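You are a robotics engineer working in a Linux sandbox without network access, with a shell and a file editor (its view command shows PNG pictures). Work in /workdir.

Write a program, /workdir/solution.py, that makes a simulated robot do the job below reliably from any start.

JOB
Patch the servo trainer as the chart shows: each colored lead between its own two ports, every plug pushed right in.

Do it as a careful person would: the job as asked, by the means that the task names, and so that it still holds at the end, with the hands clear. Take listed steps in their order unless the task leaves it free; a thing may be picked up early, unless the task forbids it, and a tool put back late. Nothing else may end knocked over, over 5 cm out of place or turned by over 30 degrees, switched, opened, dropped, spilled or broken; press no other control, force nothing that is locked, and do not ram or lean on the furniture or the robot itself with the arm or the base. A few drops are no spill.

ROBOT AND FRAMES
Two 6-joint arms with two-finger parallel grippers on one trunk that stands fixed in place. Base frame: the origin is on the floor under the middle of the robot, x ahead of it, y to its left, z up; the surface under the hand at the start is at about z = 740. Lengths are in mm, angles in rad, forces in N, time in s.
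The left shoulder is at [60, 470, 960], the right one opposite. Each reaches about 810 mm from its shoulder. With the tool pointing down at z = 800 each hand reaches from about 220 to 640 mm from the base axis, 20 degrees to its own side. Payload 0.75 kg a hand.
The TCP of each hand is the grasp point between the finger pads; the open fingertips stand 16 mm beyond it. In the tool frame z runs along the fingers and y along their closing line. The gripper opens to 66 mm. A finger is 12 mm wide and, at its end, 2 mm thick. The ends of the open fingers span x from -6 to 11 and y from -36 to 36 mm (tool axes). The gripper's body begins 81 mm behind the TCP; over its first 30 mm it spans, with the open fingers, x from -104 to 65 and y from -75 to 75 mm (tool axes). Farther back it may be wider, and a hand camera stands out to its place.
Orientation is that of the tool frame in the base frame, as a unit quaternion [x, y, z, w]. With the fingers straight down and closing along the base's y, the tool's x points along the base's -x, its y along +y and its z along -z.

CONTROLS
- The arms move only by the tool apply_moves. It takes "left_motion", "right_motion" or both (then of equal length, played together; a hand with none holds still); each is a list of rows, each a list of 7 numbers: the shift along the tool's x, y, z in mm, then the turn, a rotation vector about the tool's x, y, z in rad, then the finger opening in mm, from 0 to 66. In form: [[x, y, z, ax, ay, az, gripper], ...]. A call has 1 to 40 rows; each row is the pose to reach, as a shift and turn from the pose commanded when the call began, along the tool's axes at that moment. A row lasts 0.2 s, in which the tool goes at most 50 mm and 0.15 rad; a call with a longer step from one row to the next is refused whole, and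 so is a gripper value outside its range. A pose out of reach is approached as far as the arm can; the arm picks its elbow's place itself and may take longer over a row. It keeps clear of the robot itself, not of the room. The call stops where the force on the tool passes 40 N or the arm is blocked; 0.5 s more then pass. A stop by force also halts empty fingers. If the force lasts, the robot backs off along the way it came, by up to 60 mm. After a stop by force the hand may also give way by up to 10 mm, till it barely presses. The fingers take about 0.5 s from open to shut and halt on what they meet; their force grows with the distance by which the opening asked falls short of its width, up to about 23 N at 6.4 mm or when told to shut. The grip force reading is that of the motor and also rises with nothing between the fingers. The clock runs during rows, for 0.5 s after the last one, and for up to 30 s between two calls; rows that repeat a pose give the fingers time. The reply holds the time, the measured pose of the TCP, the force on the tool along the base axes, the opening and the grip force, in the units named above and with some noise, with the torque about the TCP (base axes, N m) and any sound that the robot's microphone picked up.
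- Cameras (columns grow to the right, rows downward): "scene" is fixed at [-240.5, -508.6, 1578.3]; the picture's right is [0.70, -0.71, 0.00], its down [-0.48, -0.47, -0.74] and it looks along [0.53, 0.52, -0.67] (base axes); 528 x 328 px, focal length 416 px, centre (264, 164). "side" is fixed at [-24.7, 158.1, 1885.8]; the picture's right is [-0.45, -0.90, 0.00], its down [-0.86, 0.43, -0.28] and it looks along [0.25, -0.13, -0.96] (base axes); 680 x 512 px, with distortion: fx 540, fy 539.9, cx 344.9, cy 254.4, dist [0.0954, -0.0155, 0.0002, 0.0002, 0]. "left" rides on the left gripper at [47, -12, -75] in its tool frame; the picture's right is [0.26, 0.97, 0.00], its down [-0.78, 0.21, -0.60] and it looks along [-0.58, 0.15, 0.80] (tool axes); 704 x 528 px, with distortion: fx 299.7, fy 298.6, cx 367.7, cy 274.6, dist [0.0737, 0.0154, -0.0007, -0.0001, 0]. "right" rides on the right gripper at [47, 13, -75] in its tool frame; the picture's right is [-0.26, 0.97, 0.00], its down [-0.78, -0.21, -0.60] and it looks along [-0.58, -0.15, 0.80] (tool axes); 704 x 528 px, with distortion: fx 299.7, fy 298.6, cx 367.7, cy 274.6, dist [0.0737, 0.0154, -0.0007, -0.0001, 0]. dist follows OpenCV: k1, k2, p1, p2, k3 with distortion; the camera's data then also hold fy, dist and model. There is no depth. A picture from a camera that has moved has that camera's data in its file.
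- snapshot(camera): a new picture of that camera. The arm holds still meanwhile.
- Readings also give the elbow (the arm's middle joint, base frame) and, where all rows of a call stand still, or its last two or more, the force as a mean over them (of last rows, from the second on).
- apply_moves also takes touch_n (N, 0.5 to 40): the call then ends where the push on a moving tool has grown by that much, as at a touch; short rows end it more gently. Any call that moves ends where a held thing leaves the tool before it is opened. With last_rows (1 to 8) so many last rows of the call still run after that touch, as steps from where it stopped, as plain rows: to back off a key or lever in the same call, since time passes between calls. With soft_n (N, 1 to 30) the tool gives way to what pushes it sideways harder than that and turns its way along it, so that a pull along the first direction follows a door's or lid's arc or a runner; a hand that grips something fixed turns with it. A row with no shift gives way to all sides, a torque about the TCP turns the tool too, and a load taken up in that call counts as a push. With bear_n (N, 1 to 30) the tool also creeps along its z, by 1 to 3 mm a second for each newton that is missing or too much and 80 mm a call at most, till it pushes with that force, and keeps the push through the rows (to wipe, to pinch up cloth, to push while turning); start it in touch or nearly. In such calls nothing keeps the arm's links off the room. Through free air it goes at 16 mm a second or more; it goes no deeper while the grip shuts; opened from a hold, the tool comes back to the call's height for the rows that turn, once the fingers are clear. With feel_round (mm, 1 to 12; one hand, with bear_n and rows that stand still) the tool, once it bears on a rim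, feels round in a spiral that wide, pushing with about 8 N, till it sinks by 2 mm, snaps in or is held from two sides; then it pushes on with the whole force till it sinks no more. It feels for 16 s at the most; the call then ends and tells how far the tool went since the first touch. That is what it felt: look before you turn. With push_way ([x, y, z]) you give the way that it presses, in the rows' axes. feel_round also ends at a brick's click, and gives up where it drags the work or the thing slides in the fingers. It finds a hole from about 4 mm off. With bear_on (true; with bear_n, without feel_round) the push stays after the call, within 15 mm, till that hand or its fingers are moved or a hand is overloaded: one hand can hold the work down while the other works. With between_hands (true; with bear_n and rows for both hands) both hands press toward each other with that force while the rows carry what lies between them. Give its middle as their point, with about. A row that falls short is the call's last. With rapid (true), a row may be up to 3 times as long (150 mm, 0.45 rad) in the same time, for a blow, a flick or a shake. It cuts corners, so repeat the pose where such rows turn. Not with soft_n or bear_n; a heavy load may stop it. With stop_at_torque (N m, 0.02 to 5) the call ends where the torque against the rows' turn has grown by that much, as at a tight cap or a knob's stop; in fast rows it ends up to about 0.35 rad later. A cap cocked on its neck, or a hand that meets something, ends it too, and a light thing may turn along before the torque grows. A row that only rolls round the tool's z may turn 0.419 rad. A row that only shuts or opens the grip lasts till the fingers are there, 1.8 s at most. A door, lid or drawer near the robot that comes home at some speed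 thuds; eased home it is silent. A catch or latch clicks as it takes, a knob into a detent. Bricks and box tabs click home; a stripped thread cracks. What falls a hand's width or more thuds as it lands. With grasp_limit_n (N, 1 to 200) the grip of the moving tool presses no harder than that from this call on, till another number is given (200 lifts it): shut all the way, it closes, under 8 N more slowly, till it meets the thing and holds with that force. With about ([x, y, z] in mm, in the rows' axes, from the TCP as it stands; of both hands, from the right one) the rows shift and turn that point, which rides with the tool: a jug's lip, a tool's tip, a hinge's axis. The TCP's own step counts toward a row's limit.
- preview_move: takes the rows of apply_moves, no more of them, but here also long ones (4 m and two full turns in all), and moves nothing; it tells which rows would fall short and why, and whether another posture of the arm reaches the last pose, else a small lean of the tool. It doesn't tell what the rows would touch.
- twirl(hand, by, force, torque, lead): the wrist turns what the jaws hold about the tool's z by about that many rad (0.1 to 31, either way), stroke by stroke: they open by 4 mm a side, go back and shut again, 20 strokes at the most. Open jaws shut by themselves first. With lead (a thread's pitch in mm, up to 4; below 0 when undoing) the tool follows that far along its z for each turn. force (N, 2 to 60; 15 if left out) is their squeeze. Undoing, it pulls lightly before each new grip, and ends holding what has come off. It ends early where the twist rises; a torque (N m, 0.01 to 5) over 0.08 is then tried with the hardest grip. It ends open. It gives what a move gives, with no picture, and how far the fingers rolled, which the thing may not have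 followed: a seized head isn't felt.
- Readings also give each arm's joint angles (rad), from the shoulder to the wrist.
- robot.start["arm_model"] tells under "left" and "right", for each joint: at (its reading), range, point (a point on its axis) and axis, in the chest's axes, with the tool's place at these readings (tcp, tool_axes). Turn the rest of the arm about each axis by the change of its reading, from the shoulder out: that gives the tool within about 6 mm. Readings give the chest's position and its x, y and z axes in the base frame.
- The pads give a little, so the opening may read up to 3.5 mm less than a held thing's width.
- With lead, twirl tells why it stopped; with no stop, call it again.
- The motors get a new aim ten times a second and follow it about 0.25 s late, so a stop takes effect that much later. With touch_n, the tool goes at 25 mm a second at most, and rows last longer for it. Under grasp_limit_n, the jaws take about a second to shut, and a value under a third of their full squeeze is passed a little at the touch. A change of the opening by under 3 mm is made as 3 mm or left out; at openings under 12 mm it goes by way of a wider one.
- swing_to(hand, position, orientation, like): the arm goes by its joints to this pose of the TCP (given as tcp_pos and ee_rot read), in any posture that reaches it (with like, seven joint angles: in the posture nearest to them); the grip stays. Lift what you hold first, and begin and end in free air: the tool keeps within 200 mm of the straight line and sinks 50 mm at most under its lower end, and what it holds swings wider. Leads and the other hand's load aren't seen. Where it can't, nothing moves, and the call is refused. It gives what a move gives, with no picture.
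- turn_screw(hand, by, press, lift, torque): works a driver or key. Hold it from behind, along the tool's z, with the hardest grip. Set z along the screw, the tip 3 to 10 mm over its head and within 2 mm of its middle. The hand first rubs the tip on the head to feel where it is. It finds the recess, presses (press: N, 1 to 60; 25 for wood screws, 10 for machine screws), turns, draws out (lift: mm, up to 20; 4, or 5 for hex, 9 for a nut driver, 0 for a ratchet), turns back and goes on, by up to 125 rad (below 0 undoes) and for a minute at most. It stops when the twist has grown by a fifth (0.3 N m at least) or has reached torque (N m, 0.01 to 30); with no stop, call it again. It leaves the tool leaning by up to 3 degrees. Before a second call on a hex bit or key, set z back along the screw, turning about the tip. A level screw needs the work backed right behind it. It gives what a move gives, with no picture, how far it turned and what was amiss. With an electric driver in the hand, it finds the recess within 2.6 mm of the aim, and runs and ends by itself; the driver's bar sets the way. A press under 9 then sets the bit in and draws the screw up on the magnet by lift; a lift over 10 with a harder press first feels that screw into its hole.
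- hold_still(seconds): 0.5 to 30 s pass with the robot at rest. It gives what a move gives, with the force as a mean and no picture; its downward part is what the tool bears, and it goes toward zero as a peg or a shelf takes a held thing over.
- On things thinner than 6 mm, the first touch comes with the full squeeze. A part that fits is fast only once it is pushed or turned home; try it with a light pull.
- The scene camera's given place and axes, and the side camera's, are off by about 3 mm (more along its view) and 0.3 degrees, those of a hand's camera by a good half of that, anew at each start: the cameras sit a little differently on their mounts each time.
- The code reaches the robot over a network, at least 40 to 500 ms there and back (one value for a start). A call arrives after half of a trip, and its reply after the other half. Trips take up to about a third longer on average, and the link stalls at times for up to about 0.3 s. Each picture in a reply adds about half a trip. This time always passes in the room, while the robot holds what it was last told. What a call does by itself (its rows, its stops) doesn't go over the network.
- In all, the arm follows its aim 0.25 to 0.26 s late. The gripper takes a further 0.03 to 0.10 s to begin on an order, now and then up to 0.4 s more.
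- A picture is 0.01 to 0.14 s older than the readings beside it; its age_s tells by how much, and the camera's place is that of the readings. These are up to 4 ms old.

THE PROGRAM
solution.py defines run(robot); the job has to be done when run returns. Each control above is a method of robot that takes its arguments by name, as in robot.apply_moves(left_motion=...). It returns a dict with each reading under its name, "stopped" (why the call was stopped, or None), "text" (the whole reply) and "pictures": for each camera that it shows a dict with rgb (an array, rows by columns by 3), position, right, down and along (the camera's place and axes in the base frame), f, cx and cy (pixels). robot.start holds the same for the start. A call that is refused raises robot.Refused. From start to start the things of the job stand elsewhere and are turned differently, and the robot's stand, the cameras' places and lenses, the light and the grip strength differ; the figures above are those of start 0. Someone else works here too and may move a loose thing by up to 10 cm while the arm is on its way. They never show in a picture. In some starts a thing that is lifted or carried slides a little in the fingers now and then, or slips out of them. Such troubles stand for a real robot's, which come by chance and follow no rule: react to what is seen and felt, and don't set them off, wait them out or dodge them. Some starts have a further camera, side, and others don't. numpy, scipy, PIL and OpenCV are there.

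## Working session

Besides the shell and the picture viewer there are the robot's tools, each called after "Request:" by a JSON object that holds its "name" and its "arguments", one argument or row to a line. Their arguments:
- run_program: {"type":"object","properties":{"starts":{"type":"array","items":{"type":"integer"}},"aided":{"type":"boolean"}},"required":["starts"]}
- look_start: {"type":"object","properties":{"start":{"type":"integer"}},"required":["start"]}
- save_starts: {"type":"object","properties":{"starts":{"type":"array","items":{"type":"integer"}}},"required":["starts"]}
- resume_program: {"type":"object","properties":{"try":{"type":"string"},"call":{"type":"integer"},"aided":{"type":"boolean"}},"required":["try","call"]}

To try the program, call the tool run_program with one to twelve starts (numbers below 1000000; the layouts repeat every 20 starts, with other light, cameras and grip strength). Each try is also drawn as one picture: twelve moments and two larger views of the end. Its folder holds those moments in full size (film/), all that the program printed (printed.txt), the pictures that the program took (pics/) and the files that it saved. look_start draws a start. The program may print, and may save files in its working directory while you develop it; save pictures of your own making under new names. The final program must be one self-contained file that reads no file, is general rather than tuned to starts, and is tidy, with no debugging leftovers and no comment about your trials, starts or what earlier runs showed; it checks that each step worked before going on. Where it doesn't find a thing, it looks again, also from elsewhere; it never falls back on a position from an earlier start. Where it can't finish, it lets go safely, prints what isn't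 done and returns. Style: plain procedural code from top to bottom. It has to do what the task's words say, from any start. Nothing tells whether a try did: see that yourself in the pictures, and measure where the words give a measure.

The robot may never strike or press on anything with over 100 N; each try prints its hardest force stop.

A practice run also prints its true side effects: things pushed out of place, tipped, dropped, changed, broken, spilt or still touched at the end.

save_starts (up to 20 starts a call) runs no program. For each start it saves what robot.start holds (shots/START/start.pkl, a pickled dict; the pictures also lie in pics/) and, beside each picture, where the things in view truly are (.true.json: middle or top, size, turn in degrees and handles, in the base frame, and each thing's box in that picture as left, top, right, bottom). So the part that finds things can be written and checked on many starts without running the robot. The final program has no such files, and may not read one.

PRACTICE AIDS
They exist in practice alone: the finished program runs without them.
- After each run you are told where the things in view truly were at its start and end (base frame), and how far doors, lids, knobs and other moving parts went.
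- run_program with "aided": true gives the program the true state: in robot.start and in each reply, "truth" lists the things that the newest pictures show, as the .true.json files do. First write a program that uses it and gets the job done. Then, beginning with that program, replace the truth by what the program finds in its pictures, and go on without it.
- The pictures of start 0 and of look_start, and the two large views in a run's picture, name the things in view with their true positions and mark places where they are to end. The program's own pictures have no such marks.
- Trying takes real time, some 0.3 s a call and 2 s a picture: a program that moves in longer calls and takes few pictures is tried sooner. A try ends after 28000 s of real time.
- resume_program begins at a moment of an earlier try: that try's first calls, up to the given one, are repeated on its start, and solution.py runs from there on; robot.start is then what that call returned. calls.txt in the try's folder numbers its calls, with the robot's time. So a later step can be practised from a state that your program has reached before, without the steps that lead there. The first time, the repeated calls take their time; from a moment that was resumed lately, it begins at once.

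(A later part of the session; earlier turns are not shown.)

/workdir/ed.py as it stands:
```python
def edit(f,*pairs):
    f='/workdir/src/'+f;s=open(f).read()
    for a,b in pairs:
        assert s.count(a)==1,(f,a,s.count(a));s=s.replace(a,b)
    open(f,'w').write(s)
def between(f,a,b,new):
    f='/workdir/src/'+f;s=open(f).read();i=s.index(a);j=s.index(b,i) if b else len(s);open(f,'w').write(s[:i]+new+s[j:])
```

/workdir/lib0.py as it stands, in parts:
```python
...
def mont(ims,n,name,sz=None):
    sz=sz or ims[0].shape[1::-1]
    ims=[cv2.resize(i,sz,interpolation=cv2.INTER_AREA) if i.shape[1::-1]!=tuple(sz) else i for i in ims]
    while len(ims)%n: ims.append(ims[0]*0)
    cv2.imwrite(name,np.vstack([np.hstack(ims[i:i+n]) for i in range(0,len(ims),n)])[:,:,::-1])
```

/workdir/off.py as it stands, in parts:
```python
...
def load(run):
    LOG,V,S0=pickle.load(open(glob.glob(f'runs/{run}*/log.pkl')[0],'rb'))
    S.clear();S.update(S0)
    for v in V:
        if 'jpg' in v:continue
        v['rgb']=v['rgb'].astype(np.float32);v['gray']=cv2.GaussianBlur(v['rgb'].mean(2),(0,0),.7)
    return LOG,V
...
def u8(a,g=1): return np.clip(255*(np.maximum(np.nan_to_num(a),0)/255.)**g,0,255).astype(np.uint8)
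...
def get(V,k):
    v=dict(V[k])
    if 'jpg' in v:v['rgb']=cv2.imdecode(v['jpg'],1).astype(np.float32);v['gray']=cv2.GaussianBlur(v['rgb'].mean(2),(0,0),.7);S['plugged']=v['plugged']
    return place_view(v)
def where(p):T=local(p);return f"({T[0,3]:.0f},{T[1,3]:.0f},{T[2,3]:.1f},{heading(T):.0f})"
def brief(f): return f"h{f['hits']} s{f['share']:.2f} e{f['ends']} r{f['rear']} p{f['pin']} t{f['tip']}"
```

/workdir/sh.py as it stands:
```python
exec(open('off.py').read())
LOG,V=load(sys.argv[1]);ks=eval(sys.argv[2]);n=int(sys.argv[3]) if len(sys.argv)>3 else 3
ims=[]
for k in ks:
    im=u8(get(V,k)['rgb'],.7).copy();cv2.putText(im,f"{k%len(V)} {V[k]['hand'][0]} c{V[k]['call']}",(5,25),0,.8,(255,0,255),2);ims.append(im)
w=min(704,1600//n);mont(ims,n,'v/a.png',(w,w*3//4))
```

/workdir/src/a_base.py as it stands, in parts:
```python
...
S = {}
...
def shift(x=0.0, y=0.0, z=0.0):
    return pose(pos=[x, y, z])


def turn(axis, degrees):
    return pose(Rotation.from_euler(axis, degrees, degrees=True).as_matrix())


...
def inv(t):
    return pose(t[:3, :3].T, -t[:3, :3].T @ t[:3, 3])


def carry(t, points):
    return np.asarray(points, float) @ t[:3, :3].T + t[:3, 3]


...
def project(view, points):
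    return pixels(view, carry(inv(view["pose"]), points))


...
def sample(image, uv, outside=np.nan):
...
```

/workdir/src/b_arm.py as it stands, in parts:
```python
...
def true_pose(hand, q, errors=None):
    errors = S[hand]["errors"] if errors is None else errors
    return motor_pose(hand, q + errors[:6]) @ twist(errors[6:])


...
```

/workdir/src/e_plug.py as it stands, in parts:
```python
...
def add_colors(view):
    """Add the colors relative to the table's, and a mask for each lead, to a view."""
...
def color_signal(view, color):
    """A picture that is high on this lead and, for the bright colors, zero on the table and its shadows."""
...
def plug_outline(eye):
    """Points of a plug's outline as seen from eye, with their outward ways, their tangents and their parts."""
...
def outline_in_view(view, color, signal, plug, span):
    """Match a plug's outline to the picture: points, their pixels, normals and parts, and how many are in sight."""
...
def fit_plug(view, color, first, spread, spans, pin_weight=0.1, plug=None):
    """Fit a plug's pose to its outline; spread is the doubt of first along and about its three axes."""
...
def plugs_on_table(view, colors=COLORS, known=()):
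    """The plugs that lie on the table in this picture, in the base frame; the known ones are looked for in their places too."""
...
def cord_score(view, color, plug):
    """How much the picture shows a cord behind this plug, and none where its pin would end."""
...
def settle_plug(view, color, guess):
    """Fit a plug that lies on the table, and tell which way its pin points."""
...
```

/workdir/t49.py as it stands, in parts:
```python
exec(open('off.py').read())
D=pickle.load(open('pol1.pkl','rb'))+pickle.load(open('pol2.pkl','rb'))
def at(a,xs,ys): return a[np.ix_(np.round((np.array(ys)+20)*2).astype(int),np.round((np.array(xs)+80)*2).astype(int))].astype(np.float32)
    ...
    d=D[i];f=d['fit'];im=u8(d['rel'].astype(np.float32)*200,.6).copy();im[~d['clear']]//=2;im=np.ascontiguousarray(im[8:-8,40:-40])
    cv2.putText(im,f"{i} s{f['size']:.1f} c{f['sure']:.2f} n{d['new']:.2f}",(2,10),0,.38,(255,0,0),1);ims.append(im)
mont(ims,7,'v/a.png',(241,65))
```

View /workdir/v/b.png

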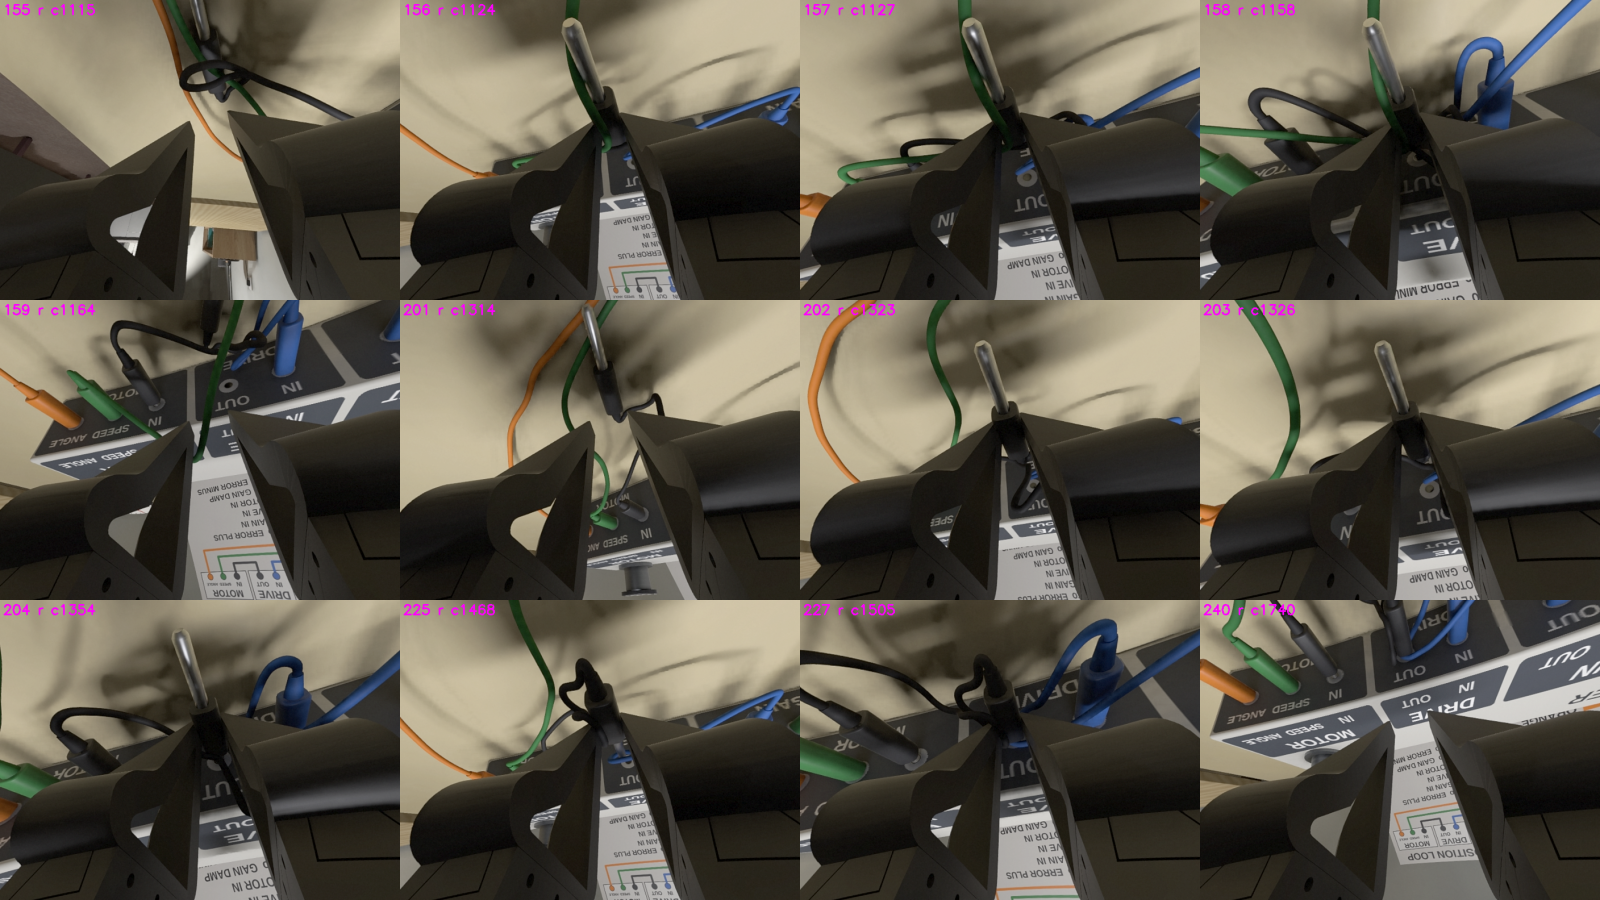

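```bash
cd /workdir; cat > e5.py <<'EOF'
from ed import edit, between
between('e_plug.py','def cord_score(','def settle_plug(','''def cord_score(view, color, plug):
    """How much the picture shows a cord behind this plug and a pin in front, rather than the other way round."""
    def band(image, stations, width):
        uv = project(view, carry(plug, [[[a, b, -0.5] for b in np.linspace(-width, width, 21)] for a in stations]))
        return sample(image, uv, 0.0), (sample(view["clear"], uv[:, 10], 0.0) > 0.5) / len(stations)

    def cord(stations, width):
        values, shown = band(view["masks"][color], stations, width)
        return (values.max(1) - 0.5) @ shown

    def dullness(stations):
        values, shown = band(view["signals"][color], stations, 1.5)
        return np.clip(2 * (values.mean(1) - body) + 0.3, -1.0, 0.4) @ shown

    if color != "black":
        near = np.arange(24, 44, 2.0)
        return cord(-near, 5) - cord(near, 5)
    near, far = np.arange(20, 31, 1.0), np.arange(54, 76, 2.0)
    body = np.median(band(view["signals"][color], np.arange(-14, 15, 2.0), 4)[0])
    return 1.5 * (dullness(-near) - dullness(near)) + 0.5 * (cord(-far, 12) - cord(far, 12))


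''')
EOF
python3 e5.py; cat > t50.py <<'EOF'
exec(open('off.py').read())
D=pickle.load(open('pol1.pkl','rb'))+pickle.load(open('pol2.pkl','rb'))
cur=None
for i,d in enumerate(D):
    f=d['fit']
    if f['color']!='black' and f['sure']>.4: d['new']=9;continue
    if d['run']!=cur: LOG,V=load(d['run']);cur=d['run']
    v=get(V,d['k']);add_colors(v);v['signals'][f['color']]=color_signal(v,f['color'])
    d['new']=cord_score(v,f['color'],f['pose'])
idx=[i for i,d in enumerate(D) if d['new']<.5]
print(len(idx));ims=[]
for i in sorted(idx,key=lambda i:D[i]['new'])[:112]:
    d=D[i];f=d['fit'];im=u8(d['rel'].astype(np.float32)*200,.6).copy();im[~d['clear']]//=2;im=np.ascontiguousarray(im[8:-8,40:-40])
    cv2.putText(im,f"{i} s{f['size']:.1f} c{f['sure']:.2f} n{d['new']:.2f}",(2,10),0,.38,(255,0,0),1);ims.append(im)
mont(ims,7,'v/a.png',(241,65))
EOF
cat > t51.py <<'EOF'
exec(open('off.py').read())
import re
def worth(fit): return fit["hits"] + fit["ends"] + fit["pin"] + fit["tip"]
for run in ('019_start46','017_start41','017_start47','017_start46','017_start44'):
    LOG,V=load(run);color=None
    for l in open(f'runs/{run}/log.txt'):
        m=re.match(r'\[\d+ v(\d+)\] (JOB (\w+)|grip check)',l)
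        if not m: continue
        if m[3]: color=m[3];continue
        w=int(l.split()[10]);k=int(m[1])
        if w>=48: continue
        v=get(V,k);tool=true_pose(v['hand'],v['q']);held=v['held'];t=time.time();res=[]
        for flip in (0,180):
            starts = [tool @ held @ shift(x, 0, 0) @ turn("y", pitch)@turn('z',flip) for x in range(-15, 16, 5) for pitch in range(-30, 31, 10)]
            res.append(max([fit_plug(v, color, s, (4.0, 0.5, 1.5, 0.1, 0.1, 0.015), (8, 4, 3, 2), 0.5) for s in starts],key=worth))
        print(run,k,color,w,'|',*[f"{worth(f)} {brief(f)} c{cord_score(v,color,f['pose']):.2f} |" for f in res],round(time.time()-t,1),flush=True)
EOF
(python3 t50.py & python3 t51.py; wait)
```

```text
019_start46 28 orange 46 | 52 h22 s0.88 e20 r8 p9 t1 c0.70 | 38 h17 s0.85 e15 r5 p6 t0 c-0.70 | 1.1
019_start46 32 red 47 | 52 h23 s1.00 e17 r7 p9 t3 c0.70 | 29 h14 s0.74 e9 r4 p6 t0 c-0.69 | 1.1
019_start46 94 black 41 | 44 h16 s0.62 e10 r7 p13 t5 c1.15 | 27 h14 s0.64 e9 r0 p4 t0 c-1.01 | 1.1
019_start46 95 black 36 | 34 h14 s0.52 e8 r8 p9 t3 c0.98 | 26 h12 s0.48 e9 r0 p5 t0 c-0.91 | 1.2
019_start46 98 black 27 | 27 h8 s0.21 e6 r5 p8 t5 c-1.29 | 31 h6 s0.21 e4 r2 p17 t4 c0.12 | 1.1
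019_start46 101 black 21 | 21 h5 s0.16 e4 r1 p8 t4 c-0.73 | 26 h4 s0.16 e2 r0 p15 t5 c0.26 | 1.0
019_start46 102 black 32 | 32 h11 s0.34 e9 r1 p8 t4 c-0.90 | 25 h5 s0.20 e5 r3 p12 t3 c0.57 | 1.1
019_start46 156 black 27 | 27 h15 s0.52 e10 r2 p2 t0 c-1.00 | 28 h10 s0.43 e4 r0 p11 t3 c0.24 | 0.9
019_start46 157 black 30 | 30 h10 s0.31 e7 r2 p8 t5 c-1.38 | 31 h11 s0.50 e4 r1 p15 t1 c1.47 | 1.0
019_start46 202 black 34 | 34 h19 s0.73 e14 r8 p1 t0 c-0.73 | 44 h14 s0.70 e8 r2 p18 t4 c0.74 | 1.0
019_start46 203 black 37 | 41 h19 s0.68 e14 r2 p4 t4 c-1.09 | 48 h14 s0.64 e8 r4 p21 t5 c1.02 | 1.1
019_start46 225 black 39 | 43 h16 s0.57 e13 r8 p10 t4 c1.36 | 26 h14 s0.58 e11 r1 p1 t0 c-1.33 | 1.1
019_start46 226 black 34 | 40 h19 s0.66 e14 r7 p5 t2 c0.91 | 26 h14 s0.61 e10 r1 p2 t0 c-0.80 | 1.0
017_start41 40 orange 45 | 51 h22 s0.88 e18 r8 p9 t2 c0.68 | 35 h18 s0.90 e13 r3 p4 t0 c-0.70 | 1.1
017_start41 45 blue 45 | 50 h18 s0.75 e14 r4 p14 t4 c0.74 | 23 h17 s0.71 e5 r3 p1 t0 c0.00 | 1.2
017_start41 52 blue 45 | 45 h21 s1.00 e14 r4 p7 t3 c0.37 | 25 h18 s0.72 e6 r5 p1 t0 c0.00 | 1.2
017_start41 71 red 45 | 49 h19 s0.70 e16 r8 p10 t4 c0.80 | 21 h8 s0.38 e5 r1 p7 t1 c-0.44 | 1.0
017_start41 76 black 37 | 38 h21 s0.81 e14 r9 p3 t0 c0.13 | 35 h19 s0.90 e12 r2 p4 t0 c-0.85 | 1.0
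017_start41 78 black 4 | 4 h2 s0.14 e2 r2 p0 t0 c-0.23 | 8 h1 s0.05 e0 r0 p4 t3 c-0.29 | 0.9
017_start41 104 black 40 | 40 h15 s0.62 e12 r7 p9 t4 c0.96 | 29 h12 s0.63 e9 r0 p7 t1 c-0.91 | 1.2
47
017_start41 105 black 31 | 31 h9 s0.39 e7 r7 p10 t5 c0.79 | 27 h11 s0.55 e9 r0 p6 t1 c-0.72 | 1.1
017_start41 142 yellow 46 | 55 h24 s0.92 e18 r8 p10 t3 c0.85 | 32 h19 s0.90 e12 r4 p1 t0 c-0.81 | 1.1
017_start41 173 yellow 35 | 36 h15 s0.75 e11 r2 p6 t4 c0.26 | 29 h16 s0.67 e6 r3 p7 t0 c0.00 | 1.1
017_start41 174 yellow 30 | 37 h18 s1.00 e11 r2 p4 t4 c0.39 | 31 h19 s0.76 e9 r6 p3 t0 c0.00 | 1.0
017_start47 69 yellow 47 | 53 h21 s0.88 e16 r6 p13 t3 c0.80 | 34 h18 s0.86 e13 r5 p3 t0 c-0.82 | 1.1
017_start47 74 black 44 | 47 h17 s0.68 e12 r7 p13 t5 c1.15 | 34 h15 s0.83 e9 r1 p8 t2 c-1.10 | 1.1
017_start47 75 black 38 | 40 h14 s0.56 e8 r7 p13 t5 c0.98 | 32 h14 s0.82 e8 r0 p9 t1 c-1.05 | 1.2
017_start47 81 black 41 | 44 h14 s0.45 e8 r2 p17 t5 c1.44 | 30 h15 s0.50 e10 r5 p5 t0 c-1.06 | 1.2
017_start47 82 black 42 | 40 h13 s0.37 e9 r6 p14 t4 c0.99 | 32 h15 s0.52 e11 r5 p6 t0 c-0.47 | 1.1
017_start47 84 black 32 | 32 h9 s0.33 e9 r3 p9 t5 c0.76 | 23 h8 s0.32 e8 r1 p6 t1 c-1.36 | 1.2
017_start47 85 black 27 | 27 h6 s0.24 e4 r0 p13 t4 c-0.04 | 19 h8 s0.38 e7 r0 p4 t0 c-0.42 | 1.1
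017_start47 86 black 17 | 23 h7 s0.33 e6 r2 p9 t1 c0.27 | 19 h7 s0.35 e6 r0 p5 t1 c-0.23 | 1.1
017_start47 87 black 20 | 28 h8 s0.31 e7 r6 p8 t5 c0.35 | 17 h6 s0.29 e5 r0 p5 t1 c-0.36 | 1.0
017_start46 36 red 0 | 4 h2 s0.09 e2 r2 p0 t0 c-0.33 | 8 h0 s0.00 e0 r0 p4 t4 c-0.15 | 0.9
017_start46 95 black 37 | 37 h10 s0.42 e9 r5 p14 t4 c0.76 | 22 h8 s0.42 e7 r0 p7 t0 c-0.71 | 1.0
017_start46 96 black 37 | 37 h10 s0.43 e9 r7 p14 t4 c1.11 | 22 h8 s0.42 e7 r1 p6 t1 c-1.05 | 1.1
017_start46 106 yellow 3 | 6 h5 s0.20 e1 r1 p0 t0 c-0.26 | 12 h4 s0.27 e0 r0 p5 t3 c0.30 | 1.1
017_start46 135 yellow 47 | 56 h25 s0.96 e16 r7 p12 t3 c0.70 | 37 h22 s0.96 e13 r3 p2 t0 c-0.73 | 1.2
017_start44 78 black 44 | 44 h15 s0.56 e10 r8 p14 t5 c1.28 | 29 h14 s0.67 e9 r0 p6 t0 c-1.32 | 1.3
017_start44 79 black 37 | 37 h13 s0.52 e8 r7 p11 t5 c1.06 | 28 h14 s0.64 e10 r1 p4 t0 c-1.07 | 1.2
017_start44 103 red 41 | 41 h15 s0.56 e11 r1 p12 t3 c0.90 | 23 h13 s0.54 e7 r3 p2 t1 c-1.00 | 1.0
017_start44 117 yellow 44 | 50 h21 s0.84 e17 r7 p9 t3 c0.70 | 35 h17 s0.85 e10 r1 p8 t0 c-0.20 | 1.1
```

View /workdir/v/a.png

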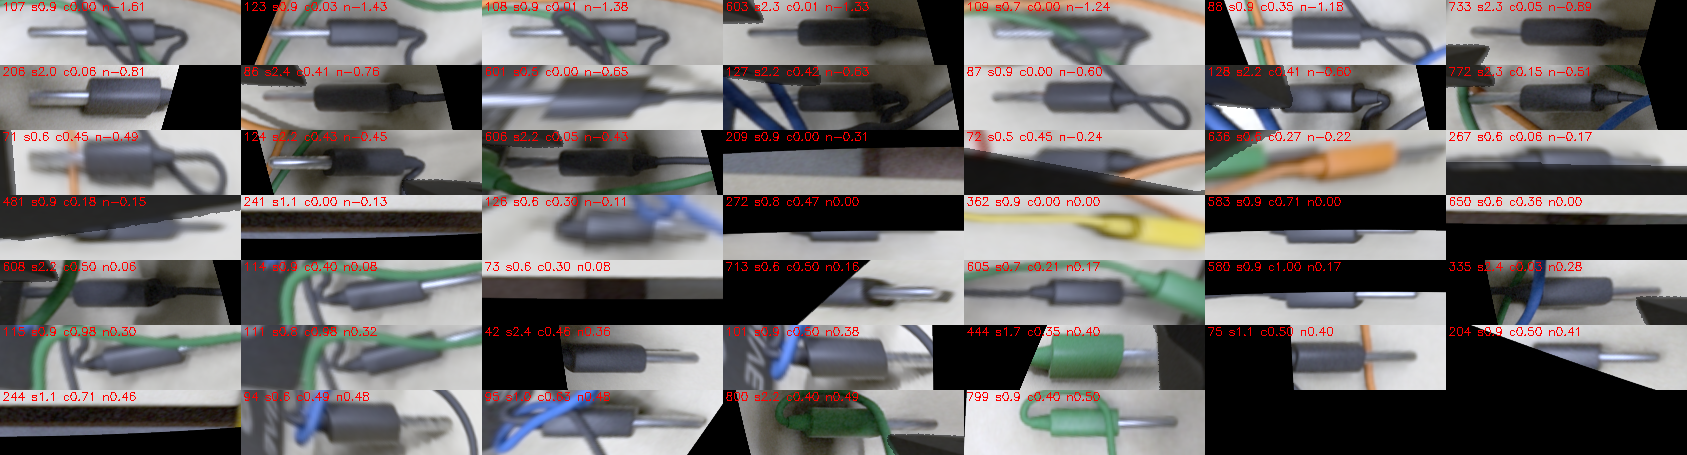

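```bash
cd /workdir; grep -E "^\[(7[3-9][0-9]|8[0-6][0-9]) " runs/019_start46/log.txt | cut -c1-200; python3 sh.py 019_start46 '57,58,59,60,61,62,63,64,90,91,92,93' 4
```

```text
[732 v56] creep snap 0:-48.0,-1.3,-0.5/10 3:-45.6,-0.9,0.7/9 3:-45.1,-0.9,0.9/12 6:-43.5,-0.2,0.8/13 6:-43.3,-1.1,0.4/14 9:-41.6,-1.1,-0.2/18 9:-39.6,-0.8,-0.5/18 9:-39.3,-1.1,-0.7/17 12:-39.1,-1.3,-0
[737 v57] search done; missing set()
[737 v57] JOB black (-186,149,7.0,-98) -> 9 left (-3, 25, 0, 180) 10.0 False False -157.0
[739 v58] hover (-189,150,6.8,-97) h42 s1.00 e18 r9 p8 t0 ((-3, 25, 0, 180), np.float32(11.6)) True
[744 v58] grip [ 0.6  2.  -0.1] 12.7 [-4.6  6.3  5. ]
[746 v58] lay down at (-190,40,8.0,-0)
[756 v59] search done; missing set()
[756 v59] JOB black (-189,47,7.0,4) -> 9 right (-3, 25, 0, 0) 1.4 True False -157.0
[760 v60] not seen from hover
[765 v61] search done; missing set()
[765 v61] JOB black (-189,47,7.1,4) -> 9 right (-3, 25, 10, 0) 1.6 True False -157.0
[769 v62] not seen from hover
[830 v89] search done; missing {'black'}
[830 v89] JOB black (-129,219,7.0,76) -> 8 left (-9, 25, 0, 0) 12.1 False False -107.0
[832 v90] hover (-128,216,7.0,76) h37 s0.77 e23 r9 p5 t2 ((4, 25, 0, 0), np.float32(11.4)) True
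[837 v90] grip [-0.   0.7 -0.1] 12.7 [-4.   2.1  6.4]
[839 v90] lay down at (-190,80,8.0,60)
[850 v92] search done; missing set()
[850 v92] JOB black (-187,81,7.0,61) -> 9 right (4, 25, 0, 0) 2.0 True False -107.0
[854 v93] hover (-187,83,7.0,60) h38 s0.93 e14 r7 p1 t0 ((4, 25, 0, 0), np.float64(2.1)) True
[859 v93] grip [-0.1  2.3  0.5] 13.1 [ 1.8  3.9 10.6]
[863 v94]    other h16 s0.62 e10 r7 p13 t5 44 41
[863 v94] grip check h15 s0.58 e9 r7 p12 t5 41 [ 0.9 -0.3  1. ] [ 2.  -0.9  0.4] tip [0.9 0.  1.8]
[866 v95]    other h14 s0.52 e8 r8 p9 t3 34 36
[866 v95] grip check h14 s0.52 e8 r8 p10 t4 36 [-0.1 -0.   0.1] [1.3 0.1 0.1] tip [-0.1  0.1  0.1]
[866 v95] ring 26 [0.  0.2 0.1] -0.0
```

View /workdir/v/a.png

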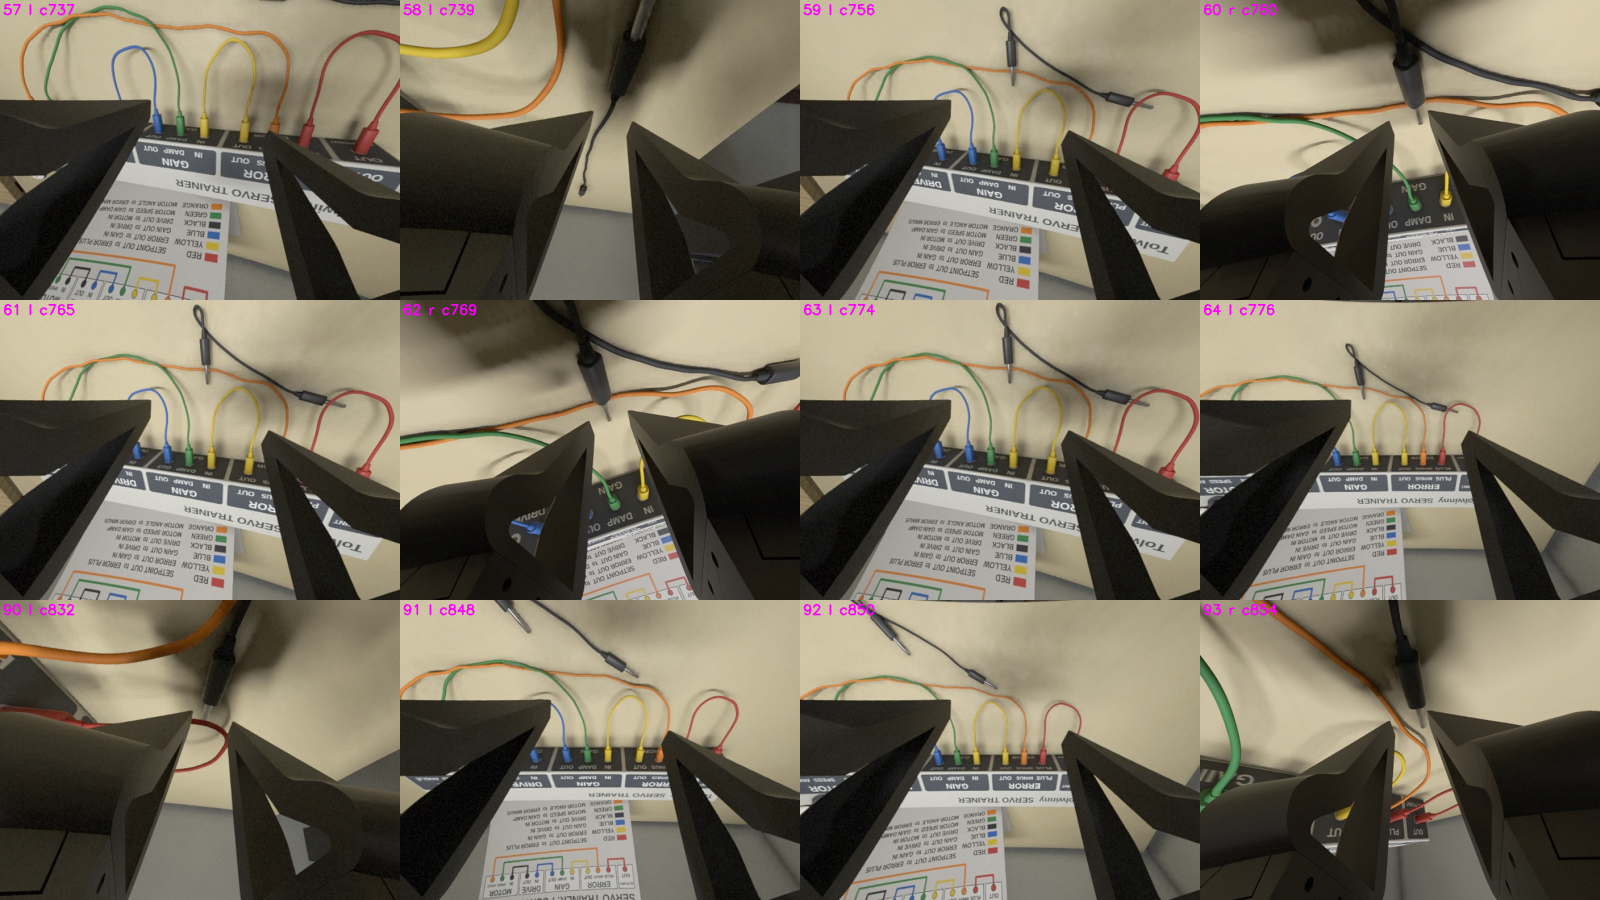

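```bash
cd /workdir; cat > t52.py <<'EOF'
exec(open('off.py').read())
LOG,V=load(sys.argv[1]);ims=[]
_fp=fit_plug
def fit_plug(view,color,*a,**k):
    f=_fp(view,color,*a,**k);print('   fit',where(a[0]),'->',where(f['pose']),brief(f));FITS.append(f);return f
for k,color,guess in eval(sys.argv[2]):
    v=get(V,k);FITS=[];print(k)
    ps=plugs_on_table(v,[color],[{'color':color,'pose':S['trainer']@shift(guess[0],guess[1],7)@turn('z',guess[2])}])
    print([where(p['pose'])+brief(p) for p in ps])
    im=u8(v['rgb'],.6).copy();m=np.dstack([u8(v['masks'][color]*255)]*3)
    for f in FITS[1::2]:
        pts,tg,n,parts,_=outline_in_view(v,color,v['signals'][color],f['pose'],2)
        for u in project(v,carry(f['pose'],plug_outline((inv(f['pose'])@v['pose'])[:3,3])[0])): im[int(np.clip(u[1],0,527)),int(np.clip(u[0],0,703))]=(255,0,0);m[int(np.clip(u[1],0,527)),int(np.clip(u[0],0,703))]=(255,0,0)
        for u in tg: im[int(u[1]),int(u[0])]=(0,255,0)
    ims+=[im[:260,200:520],m[:260,200:520]]
mont(ims,2,'v/a.png',(800,650))
EOF
python3 t52.py 019_start46 "[(60,'black',(-189,47,4)),(62,'black',(-189,47,4))]"
```

```text
60
   fit (-196,49,7.0,8) -> (-198,49,7.0,7) h14 s0.29 e7 r3 p0 t0
   fit (-198,49,7.0,7) -> (-198,49,7.1,6) h14 s0.29 e7 r3 p2 t0
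   fit (-192,49,7.0,-0) -> (-189,50,7.1,3) h17 s0.35 e6 r1 p0 t0
   fit (-189,50,7.1,3) -> (-189,50,7.1,2) h19 s0.39 e6 r1 p3 t0
   fit (-180,50,7.0,8) -> (-188,49,7.0,7) h15 s0.32 e9 r4 p0 t0
   fit (-188,49,7.0,7) -> (-187,49,7.0,8) h18 s0.38 e12 r5 p4 t0
   fit (-216,48,7.0,22) -> (-220,46,7.0,18) h6 s0.16 e5 r0 p0 t0
   fit (-220,46,7.0,18) -> (-220,46,7.0,17) h8 s0.22 e7 r0 p3 t0
   fit (-158,140,7.0,68) -> (-154,140,7.0,65) h13 s0.28 e3 r1 p0 t0
   fit (-154,140,7.0,-115) -> (-154,141,7.1,-116) h17 s0.41 e5 r3 p6 t0
   fit (-153,151,7.0,60) -> (-151,152,7.0,56) h4 s0.09 e4 r1 p0 t0
   fit (-151,152,7.0,56) -> (-149,153,7.2,56) h7 s0.15 e4 r1 p2 t0
   fit (-189,47,7.0,4) -> (-188,49,7.0,7) h17 s0.36 e12 r5 p0 t0
   fit (-188,49,7.0,7) -> (-187,49,7.1,8) h18 s0.38 e12 r5 p4 t0
[]
62
   fit (-192,49,7.0,8) -> (-188,49,7.0,6) h18 s0.37 e12 r7 p0 t0
   fit (-188,49,7.0,6) -> (-188,48,7.0,4) h20 s0.41 e13 r5 p1 t0
   fit (-190,49,7.0,-0) -> (-188,49,7.0,5) h20 s0.41 e13 r7 p0 t0
   fit (-188,49,7.0,5) -> (-188,48,7.0,4) h20 s0.41 e13 r5 p2 t0
   fit (-205,49,7.0,-0) -> (-205,49,7.0,-4) h8 s0.17 e4 r0 p0 t0
   fit (-205,49,7.0,-4) -> (-204,48,7.0,-2) h9 s0.19 e5 r0 p1 t1
   fit (-189,47,7.0,4) -> (-188,49,7.0,5) h17 s0.35 e12 r6 p0 t0
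   fit (-188,49,7.0,5) -> (-188,48,7.0,4) h20 s0.41 e13 r5 p3 t0
[]
```

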